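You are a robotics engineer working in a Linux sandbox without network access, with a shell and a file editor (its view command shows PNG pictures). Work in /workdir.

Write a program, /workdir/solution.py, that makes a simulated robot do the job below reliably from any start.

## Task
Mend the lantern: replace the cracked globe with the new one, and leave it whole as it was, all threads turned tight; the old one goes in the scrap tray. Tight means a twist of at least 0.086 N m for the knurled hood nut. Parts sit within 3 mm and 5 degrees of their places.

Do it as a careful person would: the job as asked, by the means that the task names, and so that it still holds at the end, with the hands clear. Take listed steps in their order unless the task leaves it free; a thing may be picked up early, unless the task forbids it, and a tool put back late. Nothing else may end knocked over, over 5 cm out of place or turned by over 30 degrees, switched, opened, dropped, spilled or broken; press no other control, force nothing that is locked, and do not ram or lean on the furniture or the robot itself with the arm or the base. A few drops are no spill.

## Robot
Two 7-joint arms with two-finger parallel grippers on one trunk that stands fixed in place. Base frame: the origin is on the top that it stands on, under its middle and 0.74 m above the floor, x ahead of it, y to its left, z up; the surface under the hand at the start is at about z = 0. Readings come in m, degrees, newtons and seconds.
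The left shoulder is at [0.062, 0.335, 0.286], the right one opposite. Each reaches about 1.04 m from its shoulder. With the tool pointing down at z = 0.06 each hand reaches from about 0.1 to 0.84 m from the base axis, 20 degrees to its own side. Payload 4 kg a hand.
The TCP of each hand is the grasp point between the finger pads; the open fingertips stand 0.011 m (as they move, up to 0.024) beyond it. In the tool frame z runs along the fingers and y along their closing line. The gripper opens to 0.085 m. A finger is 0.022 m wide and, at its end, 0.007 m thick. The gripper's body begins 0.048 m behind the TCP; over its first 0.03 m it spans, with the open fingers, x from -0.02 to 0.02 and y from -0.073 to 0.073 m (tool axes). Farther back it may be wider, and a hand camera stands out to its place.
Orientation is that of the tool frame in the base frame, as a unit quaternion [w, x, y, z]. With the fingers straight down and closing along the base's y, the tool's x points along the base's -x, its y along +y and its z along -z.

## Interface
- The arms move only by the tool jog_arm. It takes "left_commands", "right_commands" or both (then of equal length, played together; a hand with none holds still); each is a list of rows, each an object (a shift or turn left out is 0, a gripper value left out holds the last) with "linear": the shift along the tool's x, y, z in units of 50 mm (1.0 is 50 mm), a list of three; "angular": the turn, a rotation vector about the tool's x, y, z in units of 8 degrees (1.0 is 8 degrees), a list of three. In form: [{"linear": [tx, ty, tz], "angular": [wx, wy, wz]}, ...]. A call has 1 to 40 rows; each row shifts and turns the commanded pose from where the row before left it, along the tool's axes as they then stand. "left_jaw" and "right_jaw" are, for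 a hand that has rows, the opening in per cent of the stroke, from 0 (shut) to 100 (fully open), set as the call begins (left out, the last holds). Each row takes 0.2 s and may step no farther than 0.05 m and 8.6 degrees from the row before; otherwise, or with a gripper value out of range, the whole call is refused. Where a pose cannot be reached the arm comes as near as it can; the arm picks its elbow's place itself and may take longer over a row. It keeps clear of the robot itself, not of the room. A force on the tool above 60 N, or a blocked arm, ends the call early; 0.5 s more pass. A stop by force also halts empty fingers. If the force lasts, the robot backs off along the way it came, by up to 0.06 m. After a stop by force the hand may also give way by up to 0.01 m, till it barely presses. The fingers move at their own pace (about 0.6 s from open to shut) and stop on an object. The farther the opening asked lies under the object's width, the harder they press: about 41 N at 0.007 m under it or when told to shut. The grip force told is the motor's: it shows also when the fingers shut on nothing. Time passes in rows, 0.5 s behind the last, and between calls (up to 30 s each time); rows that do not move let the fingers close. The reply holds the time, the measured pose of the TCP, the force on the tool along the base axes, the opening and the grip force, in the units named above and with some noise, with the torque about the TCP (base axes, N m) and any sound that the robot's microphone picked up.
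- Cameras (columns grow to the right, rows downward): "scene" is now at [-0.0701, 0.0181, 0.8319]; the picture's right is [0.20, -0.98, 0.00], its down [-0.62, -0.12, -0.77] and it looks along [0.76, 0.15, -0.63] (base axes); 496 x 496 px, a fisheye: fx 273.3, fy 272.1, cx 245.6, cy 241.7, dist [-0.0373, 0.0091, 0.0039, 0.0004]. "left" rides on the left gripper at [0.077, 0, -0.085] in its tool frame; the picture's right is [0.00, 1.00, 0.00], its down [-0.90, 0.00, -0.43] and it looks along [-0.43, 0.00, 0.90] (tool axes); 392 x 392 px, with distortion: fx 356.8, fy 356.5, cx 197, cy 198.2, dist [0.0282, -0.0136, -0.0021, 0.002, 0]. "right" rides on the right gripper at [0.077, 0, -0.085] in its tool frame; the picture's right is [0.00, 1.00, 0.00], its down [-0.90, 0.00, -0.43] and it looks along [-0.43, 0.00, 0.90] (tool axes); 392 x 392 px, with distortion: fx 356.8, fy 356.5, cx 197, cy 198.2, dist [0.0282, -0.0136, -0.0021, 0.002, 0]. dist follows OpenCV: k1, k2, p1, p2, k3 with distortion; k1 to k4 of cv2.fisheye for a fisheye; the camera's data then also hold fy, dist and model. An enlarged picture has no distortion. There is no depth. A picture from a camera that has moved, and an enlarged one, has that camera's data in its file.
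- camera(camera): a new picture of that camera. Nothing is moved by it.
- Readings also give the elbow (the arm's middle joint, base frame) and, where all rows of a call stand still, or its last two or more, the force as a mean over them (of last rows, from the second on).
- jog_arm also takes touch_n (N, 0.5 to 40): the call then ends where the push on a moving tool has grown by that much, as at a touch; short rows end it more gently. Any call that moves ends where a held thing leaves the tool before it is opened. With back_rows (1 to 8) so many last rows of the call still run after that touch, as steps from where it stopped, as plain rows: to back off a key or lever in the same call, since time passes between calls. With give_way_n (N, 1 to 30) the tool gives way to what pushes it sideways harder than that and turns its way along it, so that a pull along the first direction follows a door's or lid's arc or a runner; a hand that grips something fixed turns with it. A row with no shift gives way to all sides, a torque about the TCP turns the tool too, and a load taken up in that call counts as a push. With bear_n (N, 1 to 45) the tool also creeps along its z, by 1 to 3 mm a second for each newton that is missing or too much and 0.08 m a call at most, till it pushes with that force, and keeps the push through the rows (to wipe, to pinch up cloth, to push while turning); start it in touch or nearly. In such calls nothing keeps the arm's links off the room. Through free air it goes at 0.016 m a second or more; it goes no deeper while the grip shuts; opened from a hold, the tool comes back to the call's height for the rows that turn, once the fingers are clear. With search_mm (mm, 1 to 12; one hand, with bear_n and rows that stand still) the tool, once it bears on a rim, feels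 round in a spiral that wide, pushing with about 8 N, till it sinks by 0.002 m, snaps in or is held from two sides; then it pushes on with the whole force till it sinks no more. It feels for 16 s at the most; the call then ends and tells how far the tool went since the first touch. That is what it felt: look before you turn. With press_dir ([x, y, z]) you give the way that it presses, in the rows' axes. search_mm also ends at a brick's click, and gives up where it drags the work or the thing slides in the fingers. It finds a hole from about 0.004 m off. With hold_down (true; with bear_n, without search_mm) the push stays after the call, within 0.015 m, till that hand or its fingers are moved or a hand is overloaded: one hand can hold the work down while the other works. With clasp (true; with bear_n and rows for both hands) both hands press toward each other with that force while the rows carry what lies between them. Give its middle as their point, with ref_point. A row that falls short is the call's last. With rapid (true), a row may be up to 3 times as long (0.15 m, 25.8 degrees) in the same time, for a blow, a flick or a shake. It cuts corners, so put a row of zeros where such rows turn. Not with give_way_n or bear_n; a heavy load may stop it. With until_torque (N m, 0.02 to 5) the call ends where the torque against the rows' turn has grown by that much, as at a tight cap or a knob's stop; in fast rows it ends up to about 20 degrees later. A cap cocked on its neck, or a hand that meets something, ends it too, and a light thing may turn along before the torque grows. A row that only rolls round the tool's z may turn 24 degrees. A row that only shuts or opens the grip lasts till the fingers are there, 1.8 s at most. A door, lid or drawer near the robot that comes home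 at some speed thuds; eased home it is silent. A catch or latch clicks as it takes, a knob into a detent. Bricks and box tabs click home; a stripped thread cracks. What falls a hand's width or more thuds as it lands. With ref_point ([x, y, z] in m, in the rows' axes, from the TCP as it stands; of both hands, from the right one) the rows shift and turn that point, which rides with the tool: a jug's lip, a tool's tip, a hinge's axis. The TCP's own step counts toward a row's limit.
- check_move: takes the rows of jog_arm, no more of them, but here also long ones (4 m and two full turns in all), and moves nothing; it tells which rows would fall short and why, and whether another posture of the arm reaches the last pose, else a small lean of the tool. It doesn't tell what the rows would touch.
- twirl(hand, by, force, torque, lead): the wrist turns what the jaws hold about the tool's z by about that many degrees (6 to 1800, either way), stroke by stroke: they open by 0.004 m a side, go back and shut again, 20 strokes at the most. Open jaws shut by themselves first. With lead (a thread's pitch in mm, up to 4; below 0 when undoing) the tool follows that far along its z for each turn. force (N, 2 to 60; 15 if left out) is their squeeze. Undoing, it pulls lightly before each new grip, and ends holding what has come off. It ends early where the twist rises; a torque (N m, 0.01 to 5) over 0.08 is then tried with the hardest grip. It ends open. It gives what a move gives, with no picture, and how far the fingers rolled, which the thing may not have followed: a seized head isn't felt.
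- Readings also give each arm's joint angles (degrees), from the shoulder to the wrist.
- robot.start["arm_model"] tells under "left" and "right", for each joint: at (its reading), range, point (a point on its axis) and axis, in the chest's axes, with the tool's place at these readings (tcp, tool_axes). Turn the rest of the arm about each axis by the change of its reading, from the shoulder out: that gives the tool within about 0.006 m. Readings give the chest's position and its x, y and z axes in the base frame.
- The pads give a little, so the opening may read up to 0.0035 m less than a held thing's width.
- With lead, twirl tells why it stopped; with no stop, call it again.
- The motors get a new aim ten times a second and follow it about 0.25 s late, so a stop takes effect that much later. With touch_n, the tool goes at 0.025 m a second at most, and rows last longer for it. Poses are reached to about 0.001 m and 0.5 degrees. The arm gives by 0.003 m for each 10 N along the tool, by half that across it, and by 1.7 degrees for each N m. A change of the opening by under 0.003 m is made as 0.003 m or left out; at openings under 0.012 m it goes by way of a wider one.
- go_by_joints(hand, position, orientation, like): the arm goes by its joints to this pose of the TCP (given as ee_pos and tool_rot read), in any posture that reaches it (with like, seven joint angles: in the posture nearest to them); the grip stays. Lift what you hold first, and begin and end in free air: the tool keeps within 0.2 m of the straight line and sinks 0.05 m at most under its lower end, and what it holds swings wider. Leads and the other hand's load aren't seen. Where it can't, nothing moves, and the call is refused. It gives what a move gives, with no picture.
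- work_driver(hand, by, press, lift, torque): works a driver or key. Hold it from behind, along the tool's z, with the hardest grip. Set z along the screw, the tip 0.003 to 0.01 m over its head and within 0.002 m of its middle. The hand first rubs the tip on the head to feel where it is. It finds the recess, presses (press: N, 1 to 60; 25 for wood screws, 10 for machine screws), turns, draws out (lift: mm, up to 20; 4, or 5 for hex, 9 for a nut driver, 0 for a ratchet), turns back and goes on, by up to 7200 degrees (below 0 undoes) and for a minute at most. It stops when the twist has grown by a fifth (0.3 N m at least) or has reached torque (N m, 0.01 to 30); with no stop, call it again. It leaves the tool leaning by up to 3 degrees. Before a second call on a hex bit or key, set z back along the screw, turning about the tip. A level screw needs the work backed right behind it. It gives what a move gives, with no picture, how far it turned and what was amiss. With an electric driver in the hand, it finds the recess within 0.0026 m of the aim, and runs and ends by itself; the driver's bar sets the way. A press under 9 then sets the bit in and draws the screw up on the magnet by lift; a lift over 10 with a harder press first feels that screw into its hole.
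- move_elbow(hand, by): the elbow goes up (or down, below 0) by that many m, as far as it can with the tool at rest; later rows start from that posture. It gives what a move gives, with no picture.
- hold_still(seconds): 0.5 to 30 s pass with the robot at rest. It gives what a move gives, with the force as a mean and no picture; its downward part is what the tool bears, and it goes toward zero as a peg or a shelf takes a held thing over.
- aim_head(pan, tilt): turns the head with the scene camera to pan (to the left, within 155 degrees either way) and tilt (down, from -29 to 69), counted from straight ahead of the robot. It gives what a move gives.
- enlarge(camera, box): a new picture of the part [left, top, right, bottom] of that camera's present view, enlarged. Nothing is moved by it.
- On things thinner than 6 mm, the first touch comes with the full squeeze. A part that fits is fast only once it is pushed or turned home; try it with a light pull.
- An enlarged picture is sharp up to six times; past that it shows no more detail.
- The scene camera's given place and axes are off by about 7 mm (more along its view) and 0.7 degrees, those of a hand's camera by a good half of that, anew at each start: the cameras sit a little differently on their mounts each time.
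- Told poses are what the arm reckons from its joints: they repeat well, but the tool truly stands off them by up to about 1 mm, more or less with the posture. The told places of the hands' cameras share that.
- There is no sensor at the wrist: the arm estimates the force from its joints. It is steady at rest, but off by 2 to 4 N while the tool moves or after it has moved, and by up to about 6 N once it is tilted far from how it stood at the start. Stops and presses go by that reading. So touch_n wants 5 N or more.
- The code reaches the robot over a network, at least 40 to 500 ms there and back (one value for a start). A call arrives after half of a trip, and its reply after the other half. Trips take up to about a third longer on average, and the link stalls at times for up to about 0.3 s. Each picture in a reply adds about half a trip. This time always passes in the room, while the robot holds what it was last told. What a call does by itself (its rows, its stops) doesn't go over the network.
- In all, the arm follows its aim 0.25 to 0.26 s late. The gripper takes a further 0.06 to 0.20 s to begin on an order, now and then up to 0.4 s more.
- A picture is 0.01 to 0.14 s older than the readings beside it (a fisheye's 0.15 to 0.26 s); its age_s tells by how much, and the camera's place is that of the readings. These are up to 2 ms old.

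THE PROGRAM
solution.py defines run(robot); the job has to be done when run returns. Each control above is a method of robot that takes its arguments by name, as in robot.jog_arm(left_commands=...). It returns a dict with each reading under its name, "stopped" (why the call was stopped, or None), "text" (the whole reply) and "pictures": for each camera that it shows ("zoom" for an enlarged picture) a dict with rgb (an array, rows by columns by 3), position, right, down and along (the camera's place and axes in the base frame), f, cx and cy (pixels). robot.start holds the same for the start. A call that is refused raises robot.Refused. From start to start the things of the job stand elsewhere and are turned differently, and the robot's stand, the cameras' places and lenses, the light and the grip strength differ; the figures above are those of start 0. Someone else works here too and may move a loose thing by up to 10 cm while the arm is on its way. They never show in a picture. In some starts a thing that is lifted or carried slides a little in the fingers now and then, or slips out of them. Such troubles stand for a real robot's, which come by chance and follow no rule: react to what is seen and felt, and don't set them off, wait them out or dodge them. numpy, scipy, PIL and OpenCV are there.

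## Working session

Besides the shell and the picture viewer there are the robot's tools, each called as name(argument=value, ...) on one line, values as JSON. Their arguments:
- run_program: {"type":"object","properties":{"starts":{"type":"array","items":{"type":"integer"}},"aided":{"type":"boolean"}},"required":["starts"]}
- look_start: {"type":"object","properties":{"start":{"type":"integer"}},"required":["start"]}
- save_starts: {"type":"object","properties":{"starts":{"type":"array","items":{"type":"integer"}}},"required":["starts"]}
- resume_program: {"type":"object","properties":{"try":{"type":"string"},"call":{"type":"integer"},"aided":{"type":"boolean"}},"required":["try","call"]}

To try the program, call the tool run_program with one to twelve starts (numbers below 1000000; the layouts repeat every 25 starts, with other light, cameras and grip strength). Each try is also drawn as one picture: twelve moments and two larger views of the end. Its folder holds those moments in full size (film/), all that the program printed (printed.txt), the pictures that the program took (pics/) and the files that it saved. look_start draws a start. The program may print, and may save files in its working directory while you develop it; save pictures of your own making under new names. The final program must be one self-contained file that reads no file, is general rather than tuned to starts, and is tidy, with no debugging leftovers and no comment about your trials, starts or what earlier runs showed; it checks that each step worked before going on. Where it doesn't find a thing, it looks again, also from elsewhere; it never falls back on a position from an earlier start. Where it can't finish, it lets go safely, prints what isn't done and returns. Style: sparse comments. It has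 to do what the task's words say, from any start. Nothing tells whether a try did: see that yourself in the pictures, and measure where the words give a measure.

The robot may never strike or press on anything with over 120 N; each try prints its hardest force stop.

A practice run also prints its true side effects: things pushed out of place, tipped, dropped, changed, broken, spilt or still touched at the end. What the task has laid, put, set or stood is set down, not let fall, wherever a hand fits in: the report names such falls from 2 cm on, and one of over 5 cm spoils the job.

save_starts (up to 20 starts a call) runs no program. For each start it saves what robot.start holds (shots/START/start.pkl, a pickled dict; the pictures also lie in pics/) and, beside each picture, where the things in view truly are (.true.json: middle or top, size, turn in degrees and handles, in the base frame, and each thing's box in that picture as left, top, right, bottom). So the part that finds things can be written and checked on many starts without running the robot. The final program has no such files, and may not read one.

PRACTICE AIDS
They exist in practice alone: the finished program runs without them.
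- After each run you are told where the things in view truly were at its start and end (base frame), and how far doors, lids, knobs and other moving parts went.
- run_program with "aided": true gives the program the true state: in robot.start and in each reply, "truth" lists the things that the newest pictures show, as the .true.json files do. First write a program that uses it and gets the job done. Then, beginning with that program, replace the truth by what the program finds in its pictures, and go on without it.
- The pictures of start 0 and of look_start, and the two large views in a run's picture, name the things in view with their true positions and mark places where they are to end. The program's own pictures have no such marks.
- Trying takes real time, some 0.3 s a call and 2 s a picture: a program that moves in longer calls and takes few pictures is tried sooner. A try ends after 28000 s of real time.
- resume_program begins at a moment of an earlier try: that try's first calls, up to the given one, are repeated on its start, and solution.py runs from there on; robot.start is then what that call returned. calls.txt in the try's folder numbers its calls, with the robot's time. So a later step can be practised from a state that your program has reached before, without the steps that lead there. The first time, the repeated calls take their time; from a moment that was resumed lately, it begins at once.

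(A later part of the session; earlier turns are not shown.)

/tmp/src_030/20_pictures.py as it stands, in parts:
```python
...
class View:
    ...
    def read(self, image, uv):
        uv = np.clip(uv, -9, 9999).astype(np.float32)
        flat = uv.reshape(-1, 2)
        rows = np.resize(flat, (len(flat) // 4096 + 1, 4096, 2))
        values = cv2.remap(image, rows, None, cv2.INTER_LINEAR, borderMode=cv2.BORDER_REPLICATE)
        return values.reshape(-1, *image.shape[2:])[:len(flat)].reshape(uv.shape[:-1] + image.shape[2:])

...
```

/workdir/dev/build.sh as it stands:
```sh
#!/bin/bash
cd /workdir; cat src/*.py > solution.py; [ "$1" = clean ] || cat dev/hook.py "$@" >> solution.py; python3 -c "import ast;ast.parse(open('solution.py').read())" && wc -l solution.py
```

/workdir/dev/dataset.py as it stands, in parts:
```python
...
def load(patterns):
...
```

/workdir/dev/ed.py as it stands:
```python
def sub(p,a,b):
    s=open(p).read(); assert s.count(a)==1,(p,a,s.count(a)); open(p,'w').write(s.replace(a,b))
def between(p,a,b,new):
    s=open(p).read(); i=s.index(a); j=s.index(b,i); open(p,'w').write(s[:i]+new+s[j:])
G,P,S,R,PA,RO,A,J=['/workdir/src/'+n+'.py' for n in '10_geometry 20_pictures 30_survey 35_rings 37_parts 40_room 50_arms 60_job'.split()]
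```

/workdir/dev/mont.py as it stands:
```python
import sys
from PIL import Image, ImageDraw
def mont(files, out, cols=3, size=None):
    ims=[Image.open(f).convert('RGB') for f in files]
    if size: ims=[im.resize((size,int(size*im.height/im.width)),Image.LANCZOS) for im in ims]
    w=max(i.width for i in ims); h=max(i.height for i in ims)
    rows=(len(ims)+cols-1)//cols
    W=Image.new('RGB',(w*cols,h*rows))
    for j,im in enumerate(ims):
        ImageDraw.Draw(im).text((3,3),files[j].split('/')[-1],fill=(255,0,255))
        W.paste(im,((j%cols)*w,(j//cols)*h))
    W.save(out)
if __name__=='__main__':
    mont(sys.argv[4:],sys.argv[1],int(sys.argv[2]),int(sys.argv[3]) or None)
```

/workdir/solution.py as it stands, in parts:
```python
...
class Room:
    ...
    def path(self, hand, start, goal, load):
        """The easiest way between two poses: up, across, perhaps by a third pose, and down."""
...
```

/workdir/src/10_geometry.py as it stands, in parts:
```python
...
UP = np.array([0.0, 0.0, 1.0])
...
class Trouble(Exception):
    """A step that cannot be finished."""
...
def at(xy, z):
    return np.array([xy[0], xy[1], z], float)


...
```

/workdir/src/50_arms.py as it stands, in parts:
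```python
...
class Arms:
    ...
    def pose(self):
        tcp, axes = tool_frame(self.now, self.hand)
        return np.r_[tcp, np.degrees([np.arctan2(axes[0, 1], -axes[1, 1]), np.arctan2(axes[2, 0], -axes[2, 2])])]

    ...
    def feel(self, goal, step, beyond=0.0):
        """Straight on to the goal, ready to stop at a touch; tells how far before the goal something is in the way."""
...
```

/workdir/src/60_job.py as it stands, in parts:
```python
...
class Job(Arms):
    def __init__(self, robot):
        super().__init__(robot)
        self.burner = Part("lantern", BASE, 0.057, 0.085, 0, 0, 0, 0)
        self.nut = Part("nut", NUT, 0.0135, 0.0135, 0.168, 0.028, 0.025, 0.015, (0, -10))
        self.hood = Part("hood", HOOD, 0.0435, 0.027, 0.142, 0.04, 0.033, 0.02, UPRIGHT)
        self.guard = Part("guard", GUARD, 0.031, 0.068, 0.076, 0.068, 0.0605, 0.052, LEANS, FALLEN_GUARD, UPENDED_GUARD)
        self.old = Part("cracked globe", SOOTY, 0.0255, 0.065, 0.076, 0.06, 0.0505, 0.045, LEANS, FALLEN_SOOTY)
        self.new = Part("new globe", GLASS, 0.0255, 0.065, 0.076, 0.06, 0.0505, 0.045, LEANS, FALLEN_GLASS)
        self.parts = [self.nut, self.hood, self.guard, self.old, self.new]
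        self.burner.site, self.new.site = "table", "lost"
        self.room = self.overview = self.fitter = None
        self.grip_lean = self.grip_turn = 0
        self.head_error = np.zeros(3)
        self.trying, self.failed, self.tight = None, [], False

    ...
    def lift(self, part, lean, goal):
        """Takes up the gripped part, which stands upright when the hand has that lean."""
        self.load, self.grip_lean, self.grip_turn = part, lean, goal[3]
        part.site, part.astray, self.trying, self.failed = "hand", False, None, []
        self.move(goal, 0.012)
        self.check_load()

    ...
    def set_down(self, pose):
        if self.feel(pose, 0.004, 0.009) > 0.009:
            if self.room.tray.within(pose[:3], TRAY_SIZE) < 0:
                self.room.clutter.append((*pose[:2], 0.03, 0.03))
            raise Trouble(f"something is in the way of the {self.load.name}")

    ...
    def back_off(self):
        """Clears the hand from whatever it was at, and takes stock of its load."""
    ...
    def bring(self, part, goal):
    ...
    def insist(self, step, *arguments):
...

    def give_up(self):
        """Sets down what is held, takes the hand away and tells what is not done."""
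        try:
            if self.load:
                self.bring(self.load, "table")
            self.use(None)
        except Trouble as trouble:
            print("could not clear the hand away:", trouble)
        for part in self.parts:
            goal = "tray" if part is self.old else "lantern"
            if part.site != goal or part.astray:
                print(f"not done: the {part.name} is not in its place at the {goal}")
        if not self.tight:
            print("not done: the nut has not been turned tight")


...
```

View /workdir/pics/m.png

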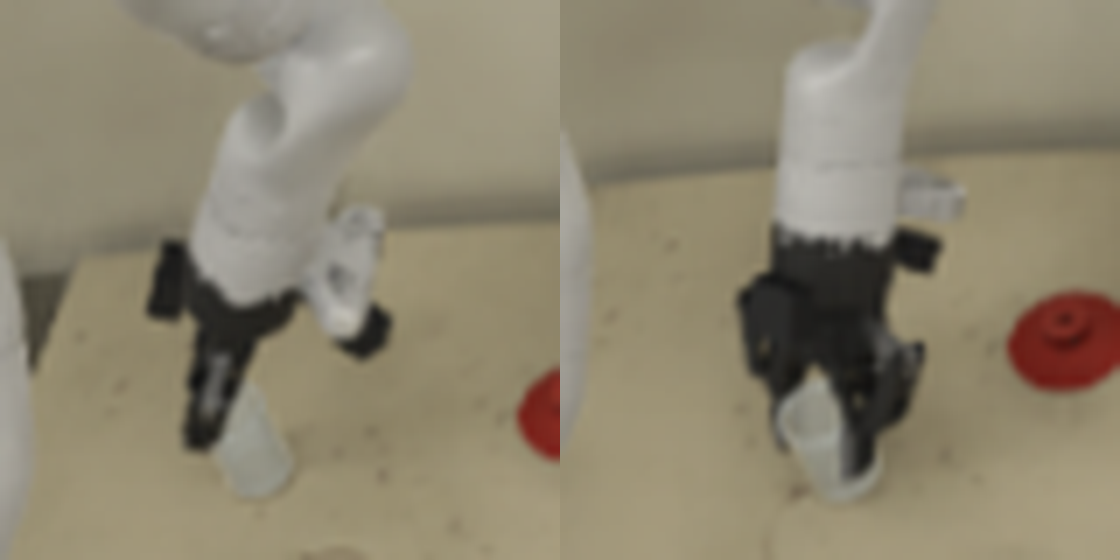

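```bash
cd /workdir && python3 - <<'E'
exec(open('dev/ed.py').read())
sub(J,'''        if self.feel(pose, 0.004, 0.009) > 0.009:
            if self.room''','''        """Lowers the load till it stands. The same early touch twice means that it has slid in the fingers."""
        before, self.early = self.early, self.feel(pose, 0.004, 0.009)
        if self.early > 0.009 and abs(self.early - before) > 0.003:
            if self.room''')
sub(J,'self.grip_lean = self.grip_turn = 0\n','self.grip_lean = self.grip_turn = self.early = 0\n')
sub(J,'self.load, self.grip_lean, self.grip_turn = part, lean, goal[3]\n','self.load, self.grip_lean, self.grip_turn, self.early = part, lean, goal[3], 0\n')
sub(J,'''    def give_up(self):
        """Sets down what is held, takes the hand away and tells what is not done."""
        try:
            if self.load:
                self.bring(self.load, "table")
''','''    def let_go(self):
        """Sets the load down on a free spot or, failing that, on whatever is under it."""
        try:
            self.insist(self.bring, self.load, "table")
        except Trouble:
            if self.load:
                self.feel(np.r_[at(self.pose(), 0.025), self.pose()[3:]], 0.004)
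                self.load.site, self.load = "lost", None
                self.back_off()

    def give_up(self):
        """Sets down what is held, takes the hand away and tells what is not done."""
        try:
            if self.load:
                self.let_go()
''')
E
cat > dev/x_fault.py <<'E'
# fault injection: (a) a held nut is seen 20 mm too high, (b) every route for the held hood fails
_sh = Job.see_held
def see_held(self):
    found, slope = _sh(self)
    return (found + 0.02 * UP if self.load is self.nut else found), slope
Job.see_held = see_held
_rt = Job.route
def route(self, part, goal):
    if self.load is self.hood: raise Trouble('injected')
    return _rt(self, part, goal)
Job.route = route
E
dev/build.sh dev/x_fault.py
```

```text
1619 solution.py
```

run_program(starts=[2028], aided=true)

```text
start 2028: the program ran to its end; ended at 625 s after 303 calls; force stops 6, the hardest at 72 N; side effects: none; picture: runs/052_start2028/film.png
truly, at the start (base frame, m): lantern burner middle [0.469, 0.013, 0.089], turned 177.0 degrees; new globe middle [0.616, 0.099, 0.033], turned -96.0 degrees; globe guard middle [0.469, 0.013, 0.11], turned 177.0 degrees; lantern hood middle [0.469, 0.013, 0.155], turned 177.0 degrees; knurled hood nut middle [0.469, 0.013, 0.175], turned 177.0 degrees; cracked globe middle [0.469, 0.013, 0.109], turned 177.0 degrees; scrap tray top [0.18, -0.01, 0.004], turned -180.0 degrees; lantern leaflet middle [0.573, -0.249, 0.133], turned 179.0 degrees; scrap tray middle [0.18, -0.01, 0.013], turned -180.0 degrees
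truly, at the end (base frame, m): lantern burner middle [0.464, 0.013, 0.089], turned 35.0 degrees; new globe middle [0.463, 0.013, 0.109], turned 133.0 degrees; globe guard middle [0.464, 0.013, 0.11], turned 46.0 degrees; lantern hood middle [0.464, 0.013, 0.155], turned 50.0 degrees; knurled hood nut middle [0.207, -0.197, 0.007], turned 38.0 degrees; cracked globe middle [0.179, -0.013, 0.037], turned 176.0 degrees
trying again: something is in the way of the nut
trying again: the lantern is not where it was
trying again: the lantern is not where it was
trying again: stopped in row 1 (left hand): the force on the tool passed its limit at 69 N (the readings are from after the stop); the commanded pose is now the measured one
trying again: stopped in row 1 (left hand): the force on the tool passed its limit at 72 N (the readings are from after the stop); the commanded pose is now the measured one
trying again: stopped in row 1 (left hand): the force on the tool passed its limit at 72 N (the readings are from after the stop); the commanded pose is now the measured one
trying again: stopped in row 1 (left hand): the force on the tool passed its limit at 72 N (the readings are from after the stop); the commanded pose is now the measured one
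giving up: stopped in row 1 (left hand): the force on the tool passed its limit at 72 N (the readings are from after the stop); the commanded pose is now the measured one
trying again: something is in the way of the nut
not done: the nut is not in its place at the lantern
not done: the nut has not been turned tight
```

```bash
cd /workdir && dev/build.sh; f=$(ls -d runs/*_start2028 | tail -1); grep -E "^>>|^!!|= feel" $f/log.txt | cut -c1-160 | uniq | tail -60; tail -8 $f/log.txt | cut -c1-220
```

```text
1608 solution.py
>> lift (hood, 0, [0.5284, 0.2577, 0.11, -9.5178, 0.0])
>> put (hood, lantern, [0.4693, 0.0127, 0.142])
  = feel ([0.4691, 0.0128, 0.1812, -9.5179, 0.0285], 0.003, 0.004) -> 0.0035
  = feel ([0.4689, 0.0129, 0.1817, -9.518, 0.1332], 0.003, 0.004) -> -0.0003
>> fasten ()
>> bring (nut, lantern)
>> pick (nut, left, 0)
>> use (left)
  = feel ([0.207, -0.1979, 0.028, -74.7844, 0.0], 0.005) -> -0.0003
>> lift (nut, 0, [0.207, -0.1981, 0.0988, -74.474, 0.0])
>> put (nut, lantern, [0.4696, 0.0123, 0.168])
  = feel ([0.4694, 0.0134, 0.1841, 86.4354, 0.005], 0.003, 0.004) -> 0.0094
>> back_off ()
!! trying again: the lantern is not where it was
>> fasten ()
>> bring (nut, lantern)
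>> search (lantern)
>> use (left)
>> put (nut, lantern, [0.4689, 0.0132, 0.168])
>> back_off ()
!! trying again: the lantern is not where it was
>> fasten ()
>> bring (nut, lantern)
>> search (lantern)
>> use (left)
>> put (nut, lantern, [0.4676, 0.0126, 0.168])
  = feel ([0.4638, 0.0141, 0.1731, 86.1898, 0.0108], 0.003, 0.004) -> 0.0194
>> back_off ()
!! trying again: stopped in row 1 (left hand): the force on the tool passed its limit at 69 N (the readings are from after the stop); the commanded pose is now 
>> fasten ()
>> bring (nut, lantern)
>> put (nut, lantern, [0.4635, 0.0128, 0.168])
>> back_off ()
!! trying again: stopped in row 1 (left hand): the force on the tool passed its limit at 72 N (the readings are from after the stop); the commanded pose is now 
>> fasten ()
>> bring (nut, lantern)
>> put (nut, lantern, [0.4636, 0.0129, 0.168])
>> back_off ()
!! trying again: stopped in row 1 (left hand): the force on the tool passed its limit at 72 N (the readings are from after the stop); the commanded pose is now 
>> fasten ()
>> bring (nut, lantern)
>> put (nut, lantern, [0.4637, 0.0129, 0.168])
>> back_off ()
!! trying again: stopped in row 1 (left hand): the force on the tool passed its limit at 72 N (the readings are from after the stop); the commanded pose is now 
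>> fasten ()
>> bring (nut, lantern)
>> put (nut, lantern, [0.4637, 0.0129, 0.168])
>> back_off ()
!! giving up: stopped in row 1 (left hand): the force on the tool passed its limit at 72 N (the readings are from after the stop); the commanded pose is now the
>> bring (nut, table)
>> put (nut, table, [0.6205, 0.1691, 0.0])
  = feel ([0.6212, 0.1709, -0.004, 85.0563, -0.1549], 0.004, 0.009) -> 0.0279
>> back_off ()
!! trying again: something is in the way of the nut
>> bring (nut, table)
>> put (nut, table, [0.2068, -0.1982, 0.0])
  = feel ([0.2072, -0.1991, -0.0043, -74.634, -0.0695], 0.004, 0.009) -> 0.0284
>> use (None)
!! not done: the nut is not in its place at the lantern
!! not done: the nut has not been turned tight
   TRUE K[0.207, -0.197, 0.007] y38.0 t0
   fit NUT [0.2066, -0.1975, 0.0] share 1.00
  = see (NUT, [0.2068, -0.1982, 0.0], 0.008) -> [0.2066, -0.1975, 0.0]
>> use (None)
622.3 jog_a 19  [0.4094, 0.1729, 0.4206] [-24.8, 0.2] F [1.6, 1.5, -0.4] Tz -0.3 g 0.0447 0.0 j [20, 10, -5, 75, 1, 95, 0] el 0.01 
625.1 go_by 0 ((hand, left)) [0.3599, 0.2829, 0.8411] [-10.2, 59.7] F [-0.1, 4.1, -4.2] Tz -1.03 g 0.0447 0.1 j [12, -10, 4, 29, -2, 101, 1] el 0.01 
!! not done: the nut is not in its place at the lantern
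!! not done: the nut has not been turned tight
```

```bash
cd /workdir && cat > dev/x_fault.py <<'E'
_lu = Job.line_up
def line_up(self, place):
    if self.load is self.hood: raise Trouble('injected')
    return _lu(self, place)
Job.line_up = line_up
E
dev/build.sh dev/x_fault.py
```

```text
1613 solution.py
```

run_program(starts=[2028], aided=true)

```text
start 2028: the program ran to its end; ended at 351 s after 136 calls; force stops 0; side effects: none; picture: runs/053_start2028/film.png
truly, at the start (base frame, m): lantern burner middle [0.469, 0.013, 0.089], turned 177.0 degrees; new globe middle [0.616, 0.099, 0.033], turned -96.0 degrees; globe guard middle [0.469, 0.013, 0.11], turned 177.0 degrees; lantern hood middle [0.469, 0.013, 0.155], turned 177.0 degrees; knurled hood nut middle [0.469, 0.013, 0.175], turned 177.0 degrees; cracked globe middle [0.469, 0.013, 0.109], turned 177.0 degrees; scrap tray top [0.18, -0.01, 0.004], turned -180.0 degrees; lantern leaflet middle [0.573, -0.249, 0.133], turned 179.0 degrees; scrap tray middle [0.18, -0.01, 0.013], turned -180.0 degrees
truly, at the end (base frame, m): lantern burner middle [0.469, 0.013, 0.089], turned 176.0 degrees; new globe middle [0.616, 0.099, 0.033], turned -96.0 degrees; globe guard middle [0.469, 0.012, 0.11], turned 176.0 degrees; lantern hood middle [0.529, 0.258, 0.014], turned 176.0 degrees; knurled hood nut middle [0.351, 0.194, 0.007], turned -139.0 degrees; cracked globe middle [0.469, 0.012, 0.109], turned 176.0 degrees; scrap tray top [0.18, -0.01, 0.004], turned -180.0 degrees
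trying again: injected
trying again: injected
trying again: injected
trying again: injected
trying again: injected
trying again: injected
giving up: injected
trying again: injected
trying again: injected
trying again: injected
trying again: injected
trying again: injected
trying again: injected
not done: the nut is not in its place at the lantern
not done: the hood is not in its place at the lantern
not done: the cracked globe is not in its place at the tray
not done: the new globe is not in its place at the lantern
not done: the nut has not been turned tight
```

```bash
cd /workdir && dev/build.sh clean && cp solution.py dev/final_candidate_4.py && md5sum solution.py; awk 'length>120' solution.py | wc -l; f=$(ls -d runs/*_start2028 | tail -1); tail -16 $f/log.txt | cut -c1-240
```

```text
1530 solution.py
641f69072d351880e6163e327e1a37ee  solution.py
0
332.8 jog_a 3  [0.529, 0.2575, 0.1394] [-38.1, 0.1] F [2.2, -0.2, -2.5] Tz -0.24 g 0.0327 37.4 j [8, 32, -1, 95, 1, 53, 29] el 0.01 
338.9 jog_a 29 ((touch_n, 6)) [0.5293, 0.2579, 0.0405] [-38.1, 0.1] F [0.3, 1.9, 1.4] Tz -0.07 g 0.0327 37.8 j [8, 42, -1, 100, 2, 37, 28] el 0.01 ["stopped in row 27 (left hand): the force on the tool changed by as much as was asked; the c
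339.7 jog_a 1  [0.5292, 0.2582, 0.0432] [-38.1, -0.1] F [-0.9, 3.0, -1.9] Tz -0.22 g 0.0327 37.3 j [8, 42, -2, 100, 1, 38, 28] el 0.01 
340.8 jog_a 5 ((touch_n, 6)) [0.5295, 0.2581, 0.0403] [-38.1, 0.1] F [-0.7, 1.6, 0.5] Tz -0.18 g 0.0327 37.4 j [8, 42, -2, 100, 1, 38, 28] el 0.01 ["stopped in row 3 (left hand): the force on the tool changed by as much as was asked; the co
  = feel ([0.529, 0.2575, 0.025, -38.0663, 0.0748], 0.004) -> 0.0153
>> back_off ()
342.4 jog_a 3 ((left_jaw, 70.59)) [0.5295, 0.2581, 0.0402] [-38.1, 0.1] F [-0.5, 1.6, 0.3] Tz -0.19 g 0.06 0.2 j [8, 42, -2, 100, 1, 38, 28] el 0.01 
344.2 jog_a 6  [0.5293, 0.2578, 0.1106] [-38.1, 0.1] F [1.0, 1.8, -1.3] Tz -0.25 g 0.06 0.0 j [7, 35, -2, 97, 1, 48, 28] el 0.01 
>> use (None)
347.9 jog_a 11  [0.4094, 0.1704, 0.418] [-25.3, -0.1] F [-0.4, 2.2, 0.7] Tz -0.28 g 0.06 0.1 j [22, 10, -3, 75, 1, 95, 0] el 0.00 
350.6 go_by 0 ((hand, left)) [0.3594, 0.2822, 0.8404] [-10.0, 59.9] F [1.4, 3.1, -3.5] Tz -0.71 g 0.06 0.1 j [13, -10, 3, 30, 0, 100, 1] el 0.00 
!! not done: the nut is not in its place at the lantern
!! not done: the hood is not in its place at the lantern
!! not done: the cracked globe is not in its place at the tray
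!! not done: the new globe is not in its place at the lantern
!! not done: the nut has not been turned tight
```

run_program(starts=[3001,3025,3052,3079,3106,3133,3160,3187,3214,3241,3268,3295], aided=false)

```text
start 3001: the program ran to its end; ended at 908 s after 301 calls; force stops 0; side effects: none; picture: runs/054_start3001/film.png
truly, at the start (base frame, m): lantern burner middle [0.239, 0.01, 0.089], turned -88.0 degrees; new globe middle [0.19, 0.368, 0.033], turned 32.0 degrees; globe guard middle [0.239, 0.01, 0.11], turned -88.0 degrees; lantern hood middle [0.239, 0.01, 0.155], turned -88.0 degrees; knurled hood nut middle [0.239, 0.01, 0.175], turned -88.0 degrees; scrap tray top [0.26, -0.37, 0.004], turned -90.0 degrees; lantern leaflet middle [0.503, -0.171, 0.133], turned -95.0 degrees; scrap tray middle [0.26, -0.37, 0.013], turned -90.0 degrees
truly, at the end (base frame, m): lantern burner middle [0.241, 0.009, 0.089], turned -90.0 degrees; globe guard middle [0.241, 0.01, 0.11], turned -97.0 degrees; lantern hood middle [0.241, 0.009, 0.155], turned -90.0 degrees; knurled hood nut middle [0.241, 0.009, 0.175], turned -162.0 degrees; cracked globe middle [0.257, -0.372, 0.037], turned -88.0 degrees; scrap tray top [0.26, -0.37, 0.004], turned -90.0 degrees
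truly, parts that move: starch caddy lid turns from 0 (shut) to 105 (open) degrees: -0 at the start, -0 to -0 on the way, -0 at the end

start 3025: the program ran to its end; ended at 710 s after 277 calls; force stops 0; side effects: none; picture: runs/054_start3025/film.png
truly, at the start (base frame, m): lantern burner middle [0.404, 0.038, 0.089], turned -91.0 degrees; new globe middle [0.413, 0.283, 0.033], turned 56.0 degrees; globe guard middle [0.404, 0.038, 0.11], turned -91.0 degrees; lantern hood middle [0.404, 0.038, 0.155], turned -91.0 degrees; knurled hood nut middle [0.404, 0.038, 0.175], turned -91.0 degrees; cracked globe middle [0.404, 0.038, 0.109], turned -91.0 degrees; scrap tray top [0.36, -0.27, 0.004], turned -90.0 degrees; scrap tray middle [0.36, -0.27, 0.013], turned -90.0 degrees; lantern leaflet middle [0.657, -0.129, 0.133], turned -98.0 degrees
truly, at the end (base frame, m): lantern burner middle [0.405, 0.038, 0.089], turned -91.0 degrees; new globe middle [0.404, 0.038, 0.109], turned 57.0 degrees; globe guard middle [0.404, 0.037, 0.11], turned -90.0 degrees; lantern hood middle [0.406, 0.038, 0.155], turned -91.0 degrees; knurled hood nut middle [0.405, 0.038, 0.175], turned 80.0 degrees; cracked globe middle [0.362, -0.27, 0.037], turned -90.0 degrees; scrap tray top [0.36, -0.27, 0.004], turned -90.0 degrees
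truly, parts that move: starch caddy lid turns from 0 (shut) to 105 (open) degrees: -0 at the start, -0 to -0 on the way, -0 at the end

start 3052: the program ran to its end; ended at 778 s after 279 calls; force stops 0; side effects: none; picture: runs/054_start3052/film.png
truly, at the start (base frame, m): lantern burner middle [0.417, 0.054, 0.089], turned 44.0 degrees; new globe middle [0.254, -0.088, 0.033], turned -116.0 degrees; globe guard middle [0.417, 0.054, 0.11], turned 44.0 degrees; lantern hood middle [0.417, 0.054, 0.155], turned 44.0 degrees; knurled hood nut middle [0.417, 0.054, 0.175], turned 44.0 degrees; cracked globe middle [0.417, 0.054, 0.109], turned 44.0 degrees; scrap tray top [0.72, 0.01, 0.004], turned 0.0 degrees; lantern leaflet middle [0.563, 0.312, 0.133], turned 5.0 degrees
truly, at the end (base frame, m): lantern burner middle [0.417, 0.055, 0.089], turned 42.0 degrees; new globe middle [0.417, 0.055, 0.109], turned -117.0 degrees; globe guard middle [0.418, 0.055, 0.11], turned 40.0 degrees; lantern hood middle [0.417, 0.055, 0.155], turned 42.0 degrees; knurled hood nut middle [0.417, 0.055, 0.175], turned 93.0 degrees; cracked globe middle [0.719, 0.01, 0.037], turned 43.0 degrees; scrap tray top [0.72, 0.01, 0.004], turned 0.0 degrees
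truly, parts that move: starch caddy lid turns from 0 (shut) to 105 (open) degrees: -0 at the start, -0 to -0 on the way, -0 at the end

start 3079: the program ran to its end; ended at 765 s after 306 calls; force stops 0; side effects: none; picture: runs/054_start3079/film.png
truly, at the start (base frame, m): lantern burner middle [0.308, 0.053, 0.089], turned -145.0 degrees; new globe middle [0.313, 0.228, 0.033], turned 92.0 degrees; globe guard middle [0.308, 0.053, 0.11], turned -145.0 degrees; lantern hood middle [0.308, 0.053, 0.155], turned -145.0 degrees; knurled hood nut middle [0.308, 0.053, 0.175], turned -145.0 degrees; cracked globe middle [0.308, 0.053, 0.109], turned -145.0 degrees; scrap tray top [0.36, -0.27, 0.004], turned -90.0 degrees; lantern leaflet middle [0.593, -0.116, 0.133], turned -108.0 degrees
truly, at the end (base frame, m): lantern burner middle [0.308, 0.053, 0.089], turned -145.0 degrees; new globe middle [0.308, 0.053, 0.109], turned 92.0 degrees; globe guard middle [0.308, 0.052, 0.11], turned -140.0 degrees; lantern hood middle [0.308, 0.053, 0.155], turned -142.0 degrees; knurled hood nut middle [0.308, 0.053, 0.175], turned -165.0 degrees; cracked globe middle [0.362, -0.271, 0.037], turned -142.0 degrees; scrap tray top [0.36, -0.27, 0.004], turned -90.0 degrees
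truly, parts that move: starch caddy lid turns from 0 (shut) to 105 (open) degrees: -0 at the start, -0 to -0 on the way, -0 at the end
trying again: stopped in row 5 (right hand): the held thing left the tool; the commanded pose is now the measured one

start 3106: the program ran to its end; ended at 736 s after 291 calls; force stops 0; side effects: none; picture: runs/054_start3106/film.png
truly, at the start (base frame, m): lantern burner middle [0.302, 0.157, 0.089], turned -121.0 degrees; new globe middle [0.242, 0.313, 0.033], turned 162.0 degrees; globe guard middle [0.302, 0.157, 0.11], turned -121.0 degrees; lantern hood middle [0.302, 0.157, 0.155], turned -121.0 degrees; knurled hood nut middle [0.302, 0.157, 0.175], turned -121.0 degrees; cracked globe middle [0.302, 0.157, 0.109], turned -121.0 degrees; scrap tray top [0.064, -0.163, 0.004], turned -135.0 degrees; lantern leaflet middle [0.509, -0.064, 0.133], turned -132.0 degrees
truly, at the end (base frame, m): lantern burner middle [0.303, 0.156, 0.089], turned -122.0 degrees; new globe middle [0.304, 0.157, 0.109], turned 162.0 degrees; globe guard middle [0.304, 0.157, 0.11], turned -122.0 degrees; lantern hood middle [0.303, 0.156, 0.155], turned -122.0 degrees; knurled hood nut middle [0.303, 0.156, 0.175], turned 146.0 degrees; cracked globe middle [0.056, -0.157, 0.037], turned -121.0 degrees; scrap tray top [0.064, -0.163, 0.004], turned -135.0 degrees

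start 3133: the program ran to its end; ended at 796 s after 300 calls; force stops 0; side effects: none; picture: runs/054_start3133/film.png
truly, at the start (base frame, m): lantern burner middle [0.683, 0.056, 0.089], turned -172.0 degrees; new globe middle [0.876, 0.07, 0.033], turned 134.0 degrees; globe guard middle [0.683, 0.056, 0.11], turned -172.0 degrees; lantern hood middle [0.683, 0.056, 0.155], turned -172.0 degrees; knurled hood nut middle [0.683, 0.056, 0.175], turned -172.0 degrees; cracked globe middle [0.683, 0.056, 0.109], turned -172.0 degrees; scrap tray top [0.23, -0.01, 0.004], turned -180.0 degrees; lantern leaflet middle [0.504, -0.278, 0.133], turned 164.0 degrees; scrap tray middle [0.23, -0.01, 0.013], turned -180.0 degrees
truly, at the end (base frame, m): lantern burner middle [0.683, 0.056, 0.089], turned -172.0 degrees; new globe middle [0.683, 0.056, 0.109], turned 129.0 degrees; globe guard middle [0.683, 0.057, 0.11], turned -171.0 degrees; lantern hood middle [0.683, 0.057, 0.155], turned 177.0 degrees; knurled hood nut middle [0.683, 0.056, 0.175], turned -72.0 degrees; cracked globe middle [0.233, -0.01, 0.037], turned 148.0 degrees; scrap tray top [0.23, -0.01, 0.004], turned -180.0 degrees
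truly, parts that move: starch caddy lid turns from 0 (shut) to 105 (open) degrees: -0 at the start, -0 to -0 on the way, -0 at the end

start 3160: the program ran to its end; ended at 751 s after 293 calls; force stops 0; side effects: none; picture: runs/054_start3160/film.png
truly, at the start (base frame, m): lantern burner middle [0.503, 0.06, 0.089], turned 138.0 degrees; new globe middle [0.892, 0.014, 0.033], turned -104.0 degrees; globe guard middle [0.503, 0.06, 0.11], turned 138.0 degrees; lantern hood middle [0.503, 0.06, 0.155], turned 138.0 degrees; knurled hood nut middle [0.503, 0.06, 0.175], turned 138.0 degrees; cracked globe middle [0.503, 0.06, 0.109], turned 138.0 degrees; scrap tray top [0.18, -0.01, 0.004], turned -180.0 degrees; lantern leaflet middle [0.526, -0.194, 0.133], turned -174.0 degrees
truly, at the end (base frame, m): lantern burner middle [0.503, 0.059, 0.089], turned 138.0 degrees; new globe middle [0.503, 0.059, 0.109], turned -104.0 degrees; globe guard middle [0.503, 0.06, 0.11], turned 141.0 degrees; lantern hood middle [0.503, 0.06, 0.155], turned 141.0 degrees; knurled hood nut middle [0.503, 0.059, 0.175], turned 37.0 degrees; cracked globe middle [0.182, -0.013, 0.037], turned 139.0 degrees
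truly, parts that move: starch caddy lid turns from 0 (shut) to 105 (open) degrees: -0 at the start, -0 to -0 on the way, -0 at the end

start 3187: the program ran to its end; ended at 771 s after 310 calls; force stops 0; side effects: none; picture: runs/054_start3187/film.png
truly, at the start (base frame, m): lantern burner middle [0.682, 0.145, 0.089], turned -143.0 degrees; new globe middle [0.928, -0.04, 0.033], turned -84.0 degrees; globe guard middle [0.682, 0.145, 0.11], turned -143.0 degrees; lantern hood middle [0.682, 0.145, 0.155], turned -143.0 degrees; cracked globe middle [0.682, 0.145, 0.109], turned -143.0 degrees; scrap tray top [0.18, -0.01, 0.004], turned -180.0 degrees; lantern leaflet middle [0.507, -0.27, 0.133], turned 178.0 degrees
truly, at the end (base frame, m): lantern burner middle [0.683, 0.144, 0.089], turned -143.0 degrees; new globe middle [0.684, 0.144, 0.109], turned -85.0 degrees; globe guard middle [0.685, 0.145, 0.11], turned -143.0 degrees; lantern hood middle [0.683, 0.144, 0.155], turned -143.0 degrees; knurled hood nut middle [0.683, 0.144, 0.175], turned -70.0 degrees; cracked globe middle [0.175, -0.013, 0.037], turned -143.0 degrees; scrap tray top [0.18, -0.01, 0.004], turned -180.0 degrees
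truly, parts that move: starch caddy lid turns from 0 (shut) to 105 (open) degrees: -0 at the start, -0 to -0 on the way, -0 at the end

start 3214: the program ran to its end; ended at 762 s after 279 calls; force stops 0; side effects: none; picture: runs/054_start3214/film.png
truly, at the start (base frame, m): lantern burner middle [0.243, 0.055, 0.089], turned -132.0 degrees; new globe middle [0.259, 0.307, 0.033], turned 83.0 degrees; globe guard middle [0.243, 0.055, 0.11], turned -132.0 degrees; lantern hood middle [0.243, 0.055, 0.155], turned -132.0 degrees; knurled hood nut middle [0.243, 0.055, 0.175], turned -132.0 degrees; scrap tray top [0.31, -0.32, 0.004], turned -90.0 degrees; lantern leaflet middle [0.557, 0.039, 0.133], turned -104.0 degrees
truly, at the end (base frame, m): lantern burner middle [0.243, 0.054, 0.089], turned -132.0 degrees; new globe middle [0.244, 0.054, 0.109], turned 83.0 degrees; globe guard middle [0.244, 0.054, 0.11], turned -132.0 degrees; lantern hood middle [0.244, 0.054, 0.155], turned -131.0 degrees; knurled hood nut middle [0.243, 0.054, 0.175], turned -100.0 degrees; cracked globe middle [0.308, -0.322, 0.037], turned -131.0 degrees; scrap tray top [0.31, -0.32, 0.004], turned -90.0 degrees
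truly, parts that move: starch caddy lid turns from 0 (shut) to 105 (open) degrees: -0 at the start, -0 to -0 on the way, -0 at the end

start 3241: the program ran to its end; ended at 746 s after 322 calls; force stops 0; side effects: none; picture: runs/054_start3241/film.png
truly, at the start (base frame, m): lantern burner middle [0.177, 0.166, 0.089], turned -99.0 degrees; new globe middle [0.336, 0.355, 0.033], turned -132.0 degrees; globe guard middle [0.177, 0.166, 0.11], turned -99.0 degrees; lantern hood middle [0.177, 0.166, 0.155], turned -99.0 degrees; knurled hood nut middle [0.177, 0.166, 0.175], turned -99.0 degrees; scrap tray top [0.36, -0.27, 0.004], turned -90.0 degrees; starch caddy lid middle [0.31, 0.613, 0.094], turned to -0.0 degrees (shut 0.0, open 105.0); lantern leaflet middle [0.627, -0.126, 0.133], turned -100.0 degrees; starch caddy middle [0.31, 0.61, 0.045], turned -167.0 degrees
truly, at the end (base frame, m): lantern burner middle [0.177, 0.166, 0.089], turned -99.0 degrees; globe guard middle [0.178, 0.167, 0.11], turned -99.0 degrees; lantern hood middle [0.178, 0.166, 0.155], turned -109.0 degrees; knurled hood nut middle [0.177, 0.166, 0.175], turned 29.0 degrees; cracked globe middle [0.364, -0.272, 0.037], turned -100.0 degrees; scrap tray top [0.36, -0.27, 0.004], turned -90.0 degrees
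truly, parts that move: starch caddy lid turns from 0 (shut) to 105 (open) degrees: -0 at the start, -0 to -0 on the way, -0 at the end
trying again: stopped in row 6 (left hand): the held thing left the tool; the commanded pose is now the measured one
trying again: stopped in row 5 (left hand): the held thing left the tool; the commanded pose is now the measured one
trying again: stopped in row 5 (left hand): the held thing left the tool; the commanded pose is now the measured one

start 3268: the program ran to its end; ended at 674 s after 259 calls; force stops 0; side effects: none; picture: runs/054_start3268/film.png
truly, at the start (base frame, m): lantern burner middle [0.29, 0.238, 0.089], turned -69.0 degrees; new globe middle [0.405, 0.36, 0.033], turned 171.0 degrees; globe guard middle [0.29, 0.238, 0.11], turned -69.0 degrees; lantern hood middle [0.29, 0.238, 0.155], turned -69.0 degrees; knurled hood nut middle [0.29, 0.238, 0.175], turned -69.0 degrees; cracked globe middle [0.29, 0.238, 0.109], turned -69.0 degrees; scrap tray top [0.36, -0.27, 0.004], turned -90.0 degrees; starch caddy lid middle [0.31, 0.613, 0.094], turned to -0.0 degrees (shut 0.0, open 105.0); lantern leaflet middle [0.644, -0.103, 0.133], turned -89.0 degrees; scrap tray middle [0.36, -0.27, 0.013], turned -90.0 degrees; starch caddy middle [0.31, 0.61, 0.045], turned -167.0 degrees
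truly, at the end (base frame, m): lantern burner middle [0.29, 0.237, 0.089], turned -70.0 degrees; new globe middle [0.291, 0.238, 0.109], turned 170.0 degrees; globe guard middle [0.29, 0.237, 0.11], turned -70.0 degrees; lantern hood middle [0.29, 0.237, 0.155], turned -70.0 degrees; knurled hood nut middle [0.29, 0.237, 0.175], turned 17.0 degrees; cracked globe middle [0.361, -0.275, 0.037], turned -69.0 degrees; scrap tray top [0.36, -0.27, 0.004], turned -90.0 degrees
truly, parts that move: starch caddy lid turns from 0 (shut) to 105 (open) degrees: -0 at the start, -0 to -0 on the way, -0 at the end

start 3295: the program ran to its end; ended at 759 s after 279 calls; force stops 0; side effects: none; picture: runs/054_start3295/film.png
truly, at the start (base frame, m): lantern burner middle [0.521, -0.057, 0.089], turned 166.0 degrees; new globe middle [0.478, 0.131, 0.033], turned 167.0 degrees; globe guard middle [0.521, -0.057, 0.11], turned 166.0 degrees; lantern hood middle [0.521, -0.057, 0.155], turned 166.0 degrees; knurled hood nut middle [0.521, -0.057, 0.175], turned 166.0 degrees; cracked globe middle [0.521, -0.057, 0.109], turned 166.0 degrees; scrap tray top [0.18, -0.01, 0.004], turned -180.0 degrees; lantern leaflet middle [0.512, -0.248, 0.133], turned 179.0 degrees
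truly, at the end (base frame, m): lantern burner middle [0.521, -0.057, 0.089], turned 177.0 degrees; new globe middle [0.521, -0.056, 0.109], turned 167.0 degrees; globe guard middle [0.521, -0.056, 0.11], turned 177.0 degrees; lantern hood middle [0.52, -0.057, 0.155], turned 180.0 degrees; knurled hood nut middle [0.521, -0.057, 0.175], turned 90.0 degrees; cracked globe middle [0.183, -0.006, 0.037], turned 177.0 degrees
truly, parts that move: starch caddy lid turns from 0 (shut) to 105 (open) degrees: -0 at the start, -0 to -0 on the way, -0 at the end
```

```bash
cd /workdir && md5sum solution.py && python3 - <<'E'
import glob,sys
sys.path.insert(0,'dev')
from mont import mont
fs=[]
for s in (3001,3241):
    z=sorted(glob.glob(f'runs/054_start{s}/pics/*_zoom.png'))
    fs+=z[-38:-14:2]
mont(fs,'pics/m.png',6,250)
E
```

```text
641f69072d351880e6163e327e1a37ee  solution.py
```

View /workdir/pics/m.png

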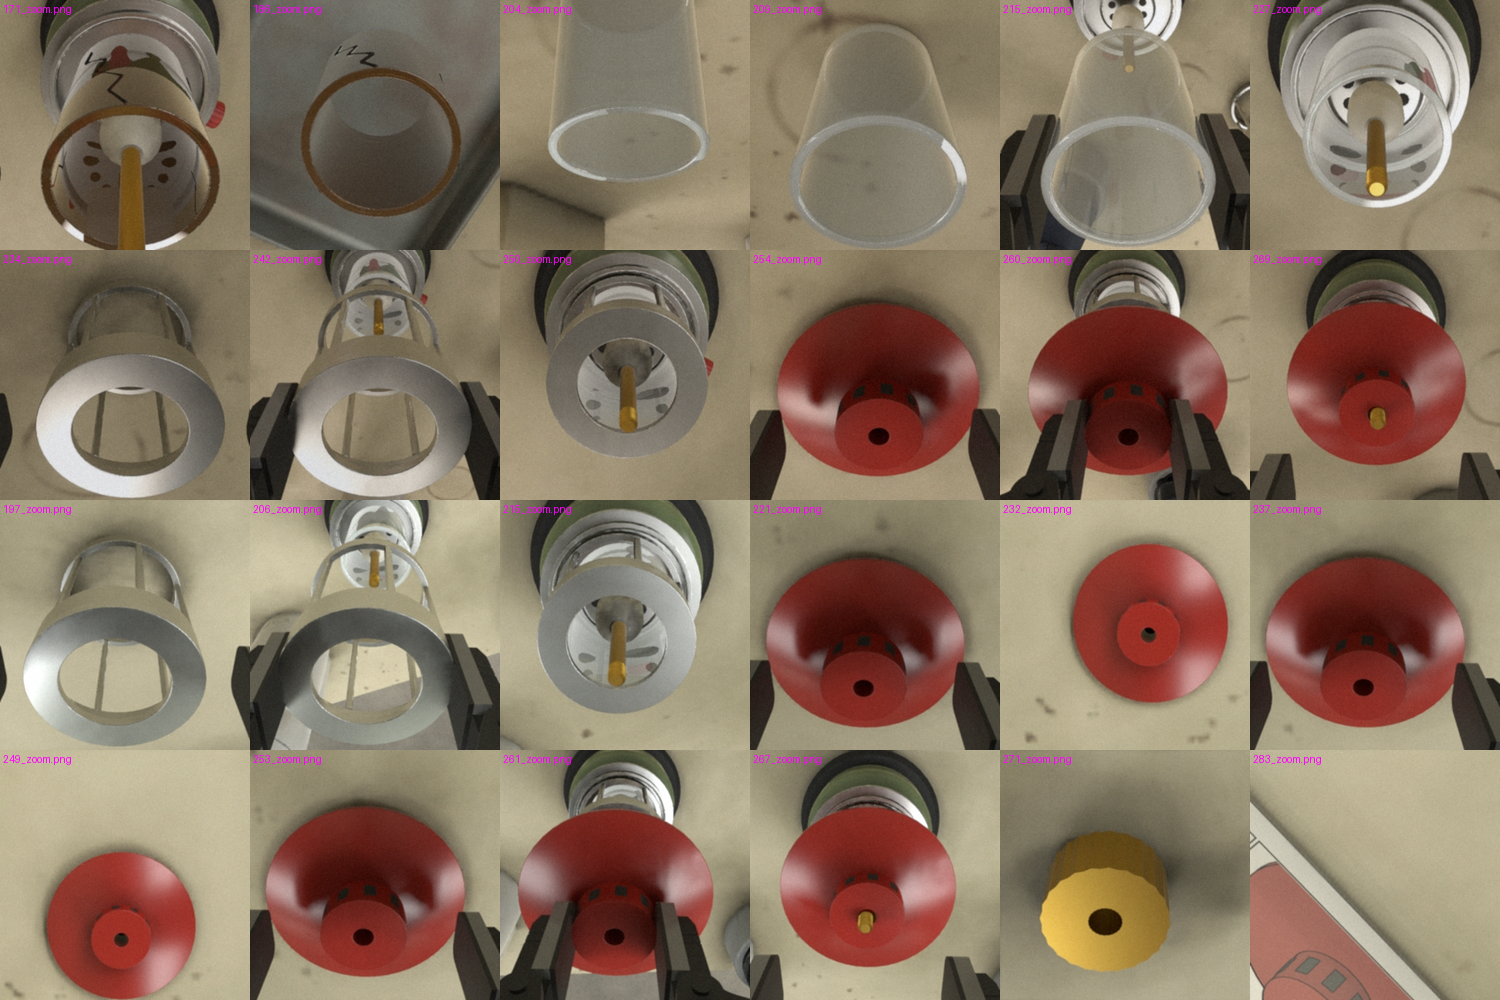

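```bash
cd /workdir && python3 dev/mont.py pics/m.png 4 330 $(ls runs/054_start3241/pics/*_zoom.png | awk -F/ '{n=substr($NF,1,3)+0; if(n<197) print}' | tail -4)
```

```text
(no output)
```

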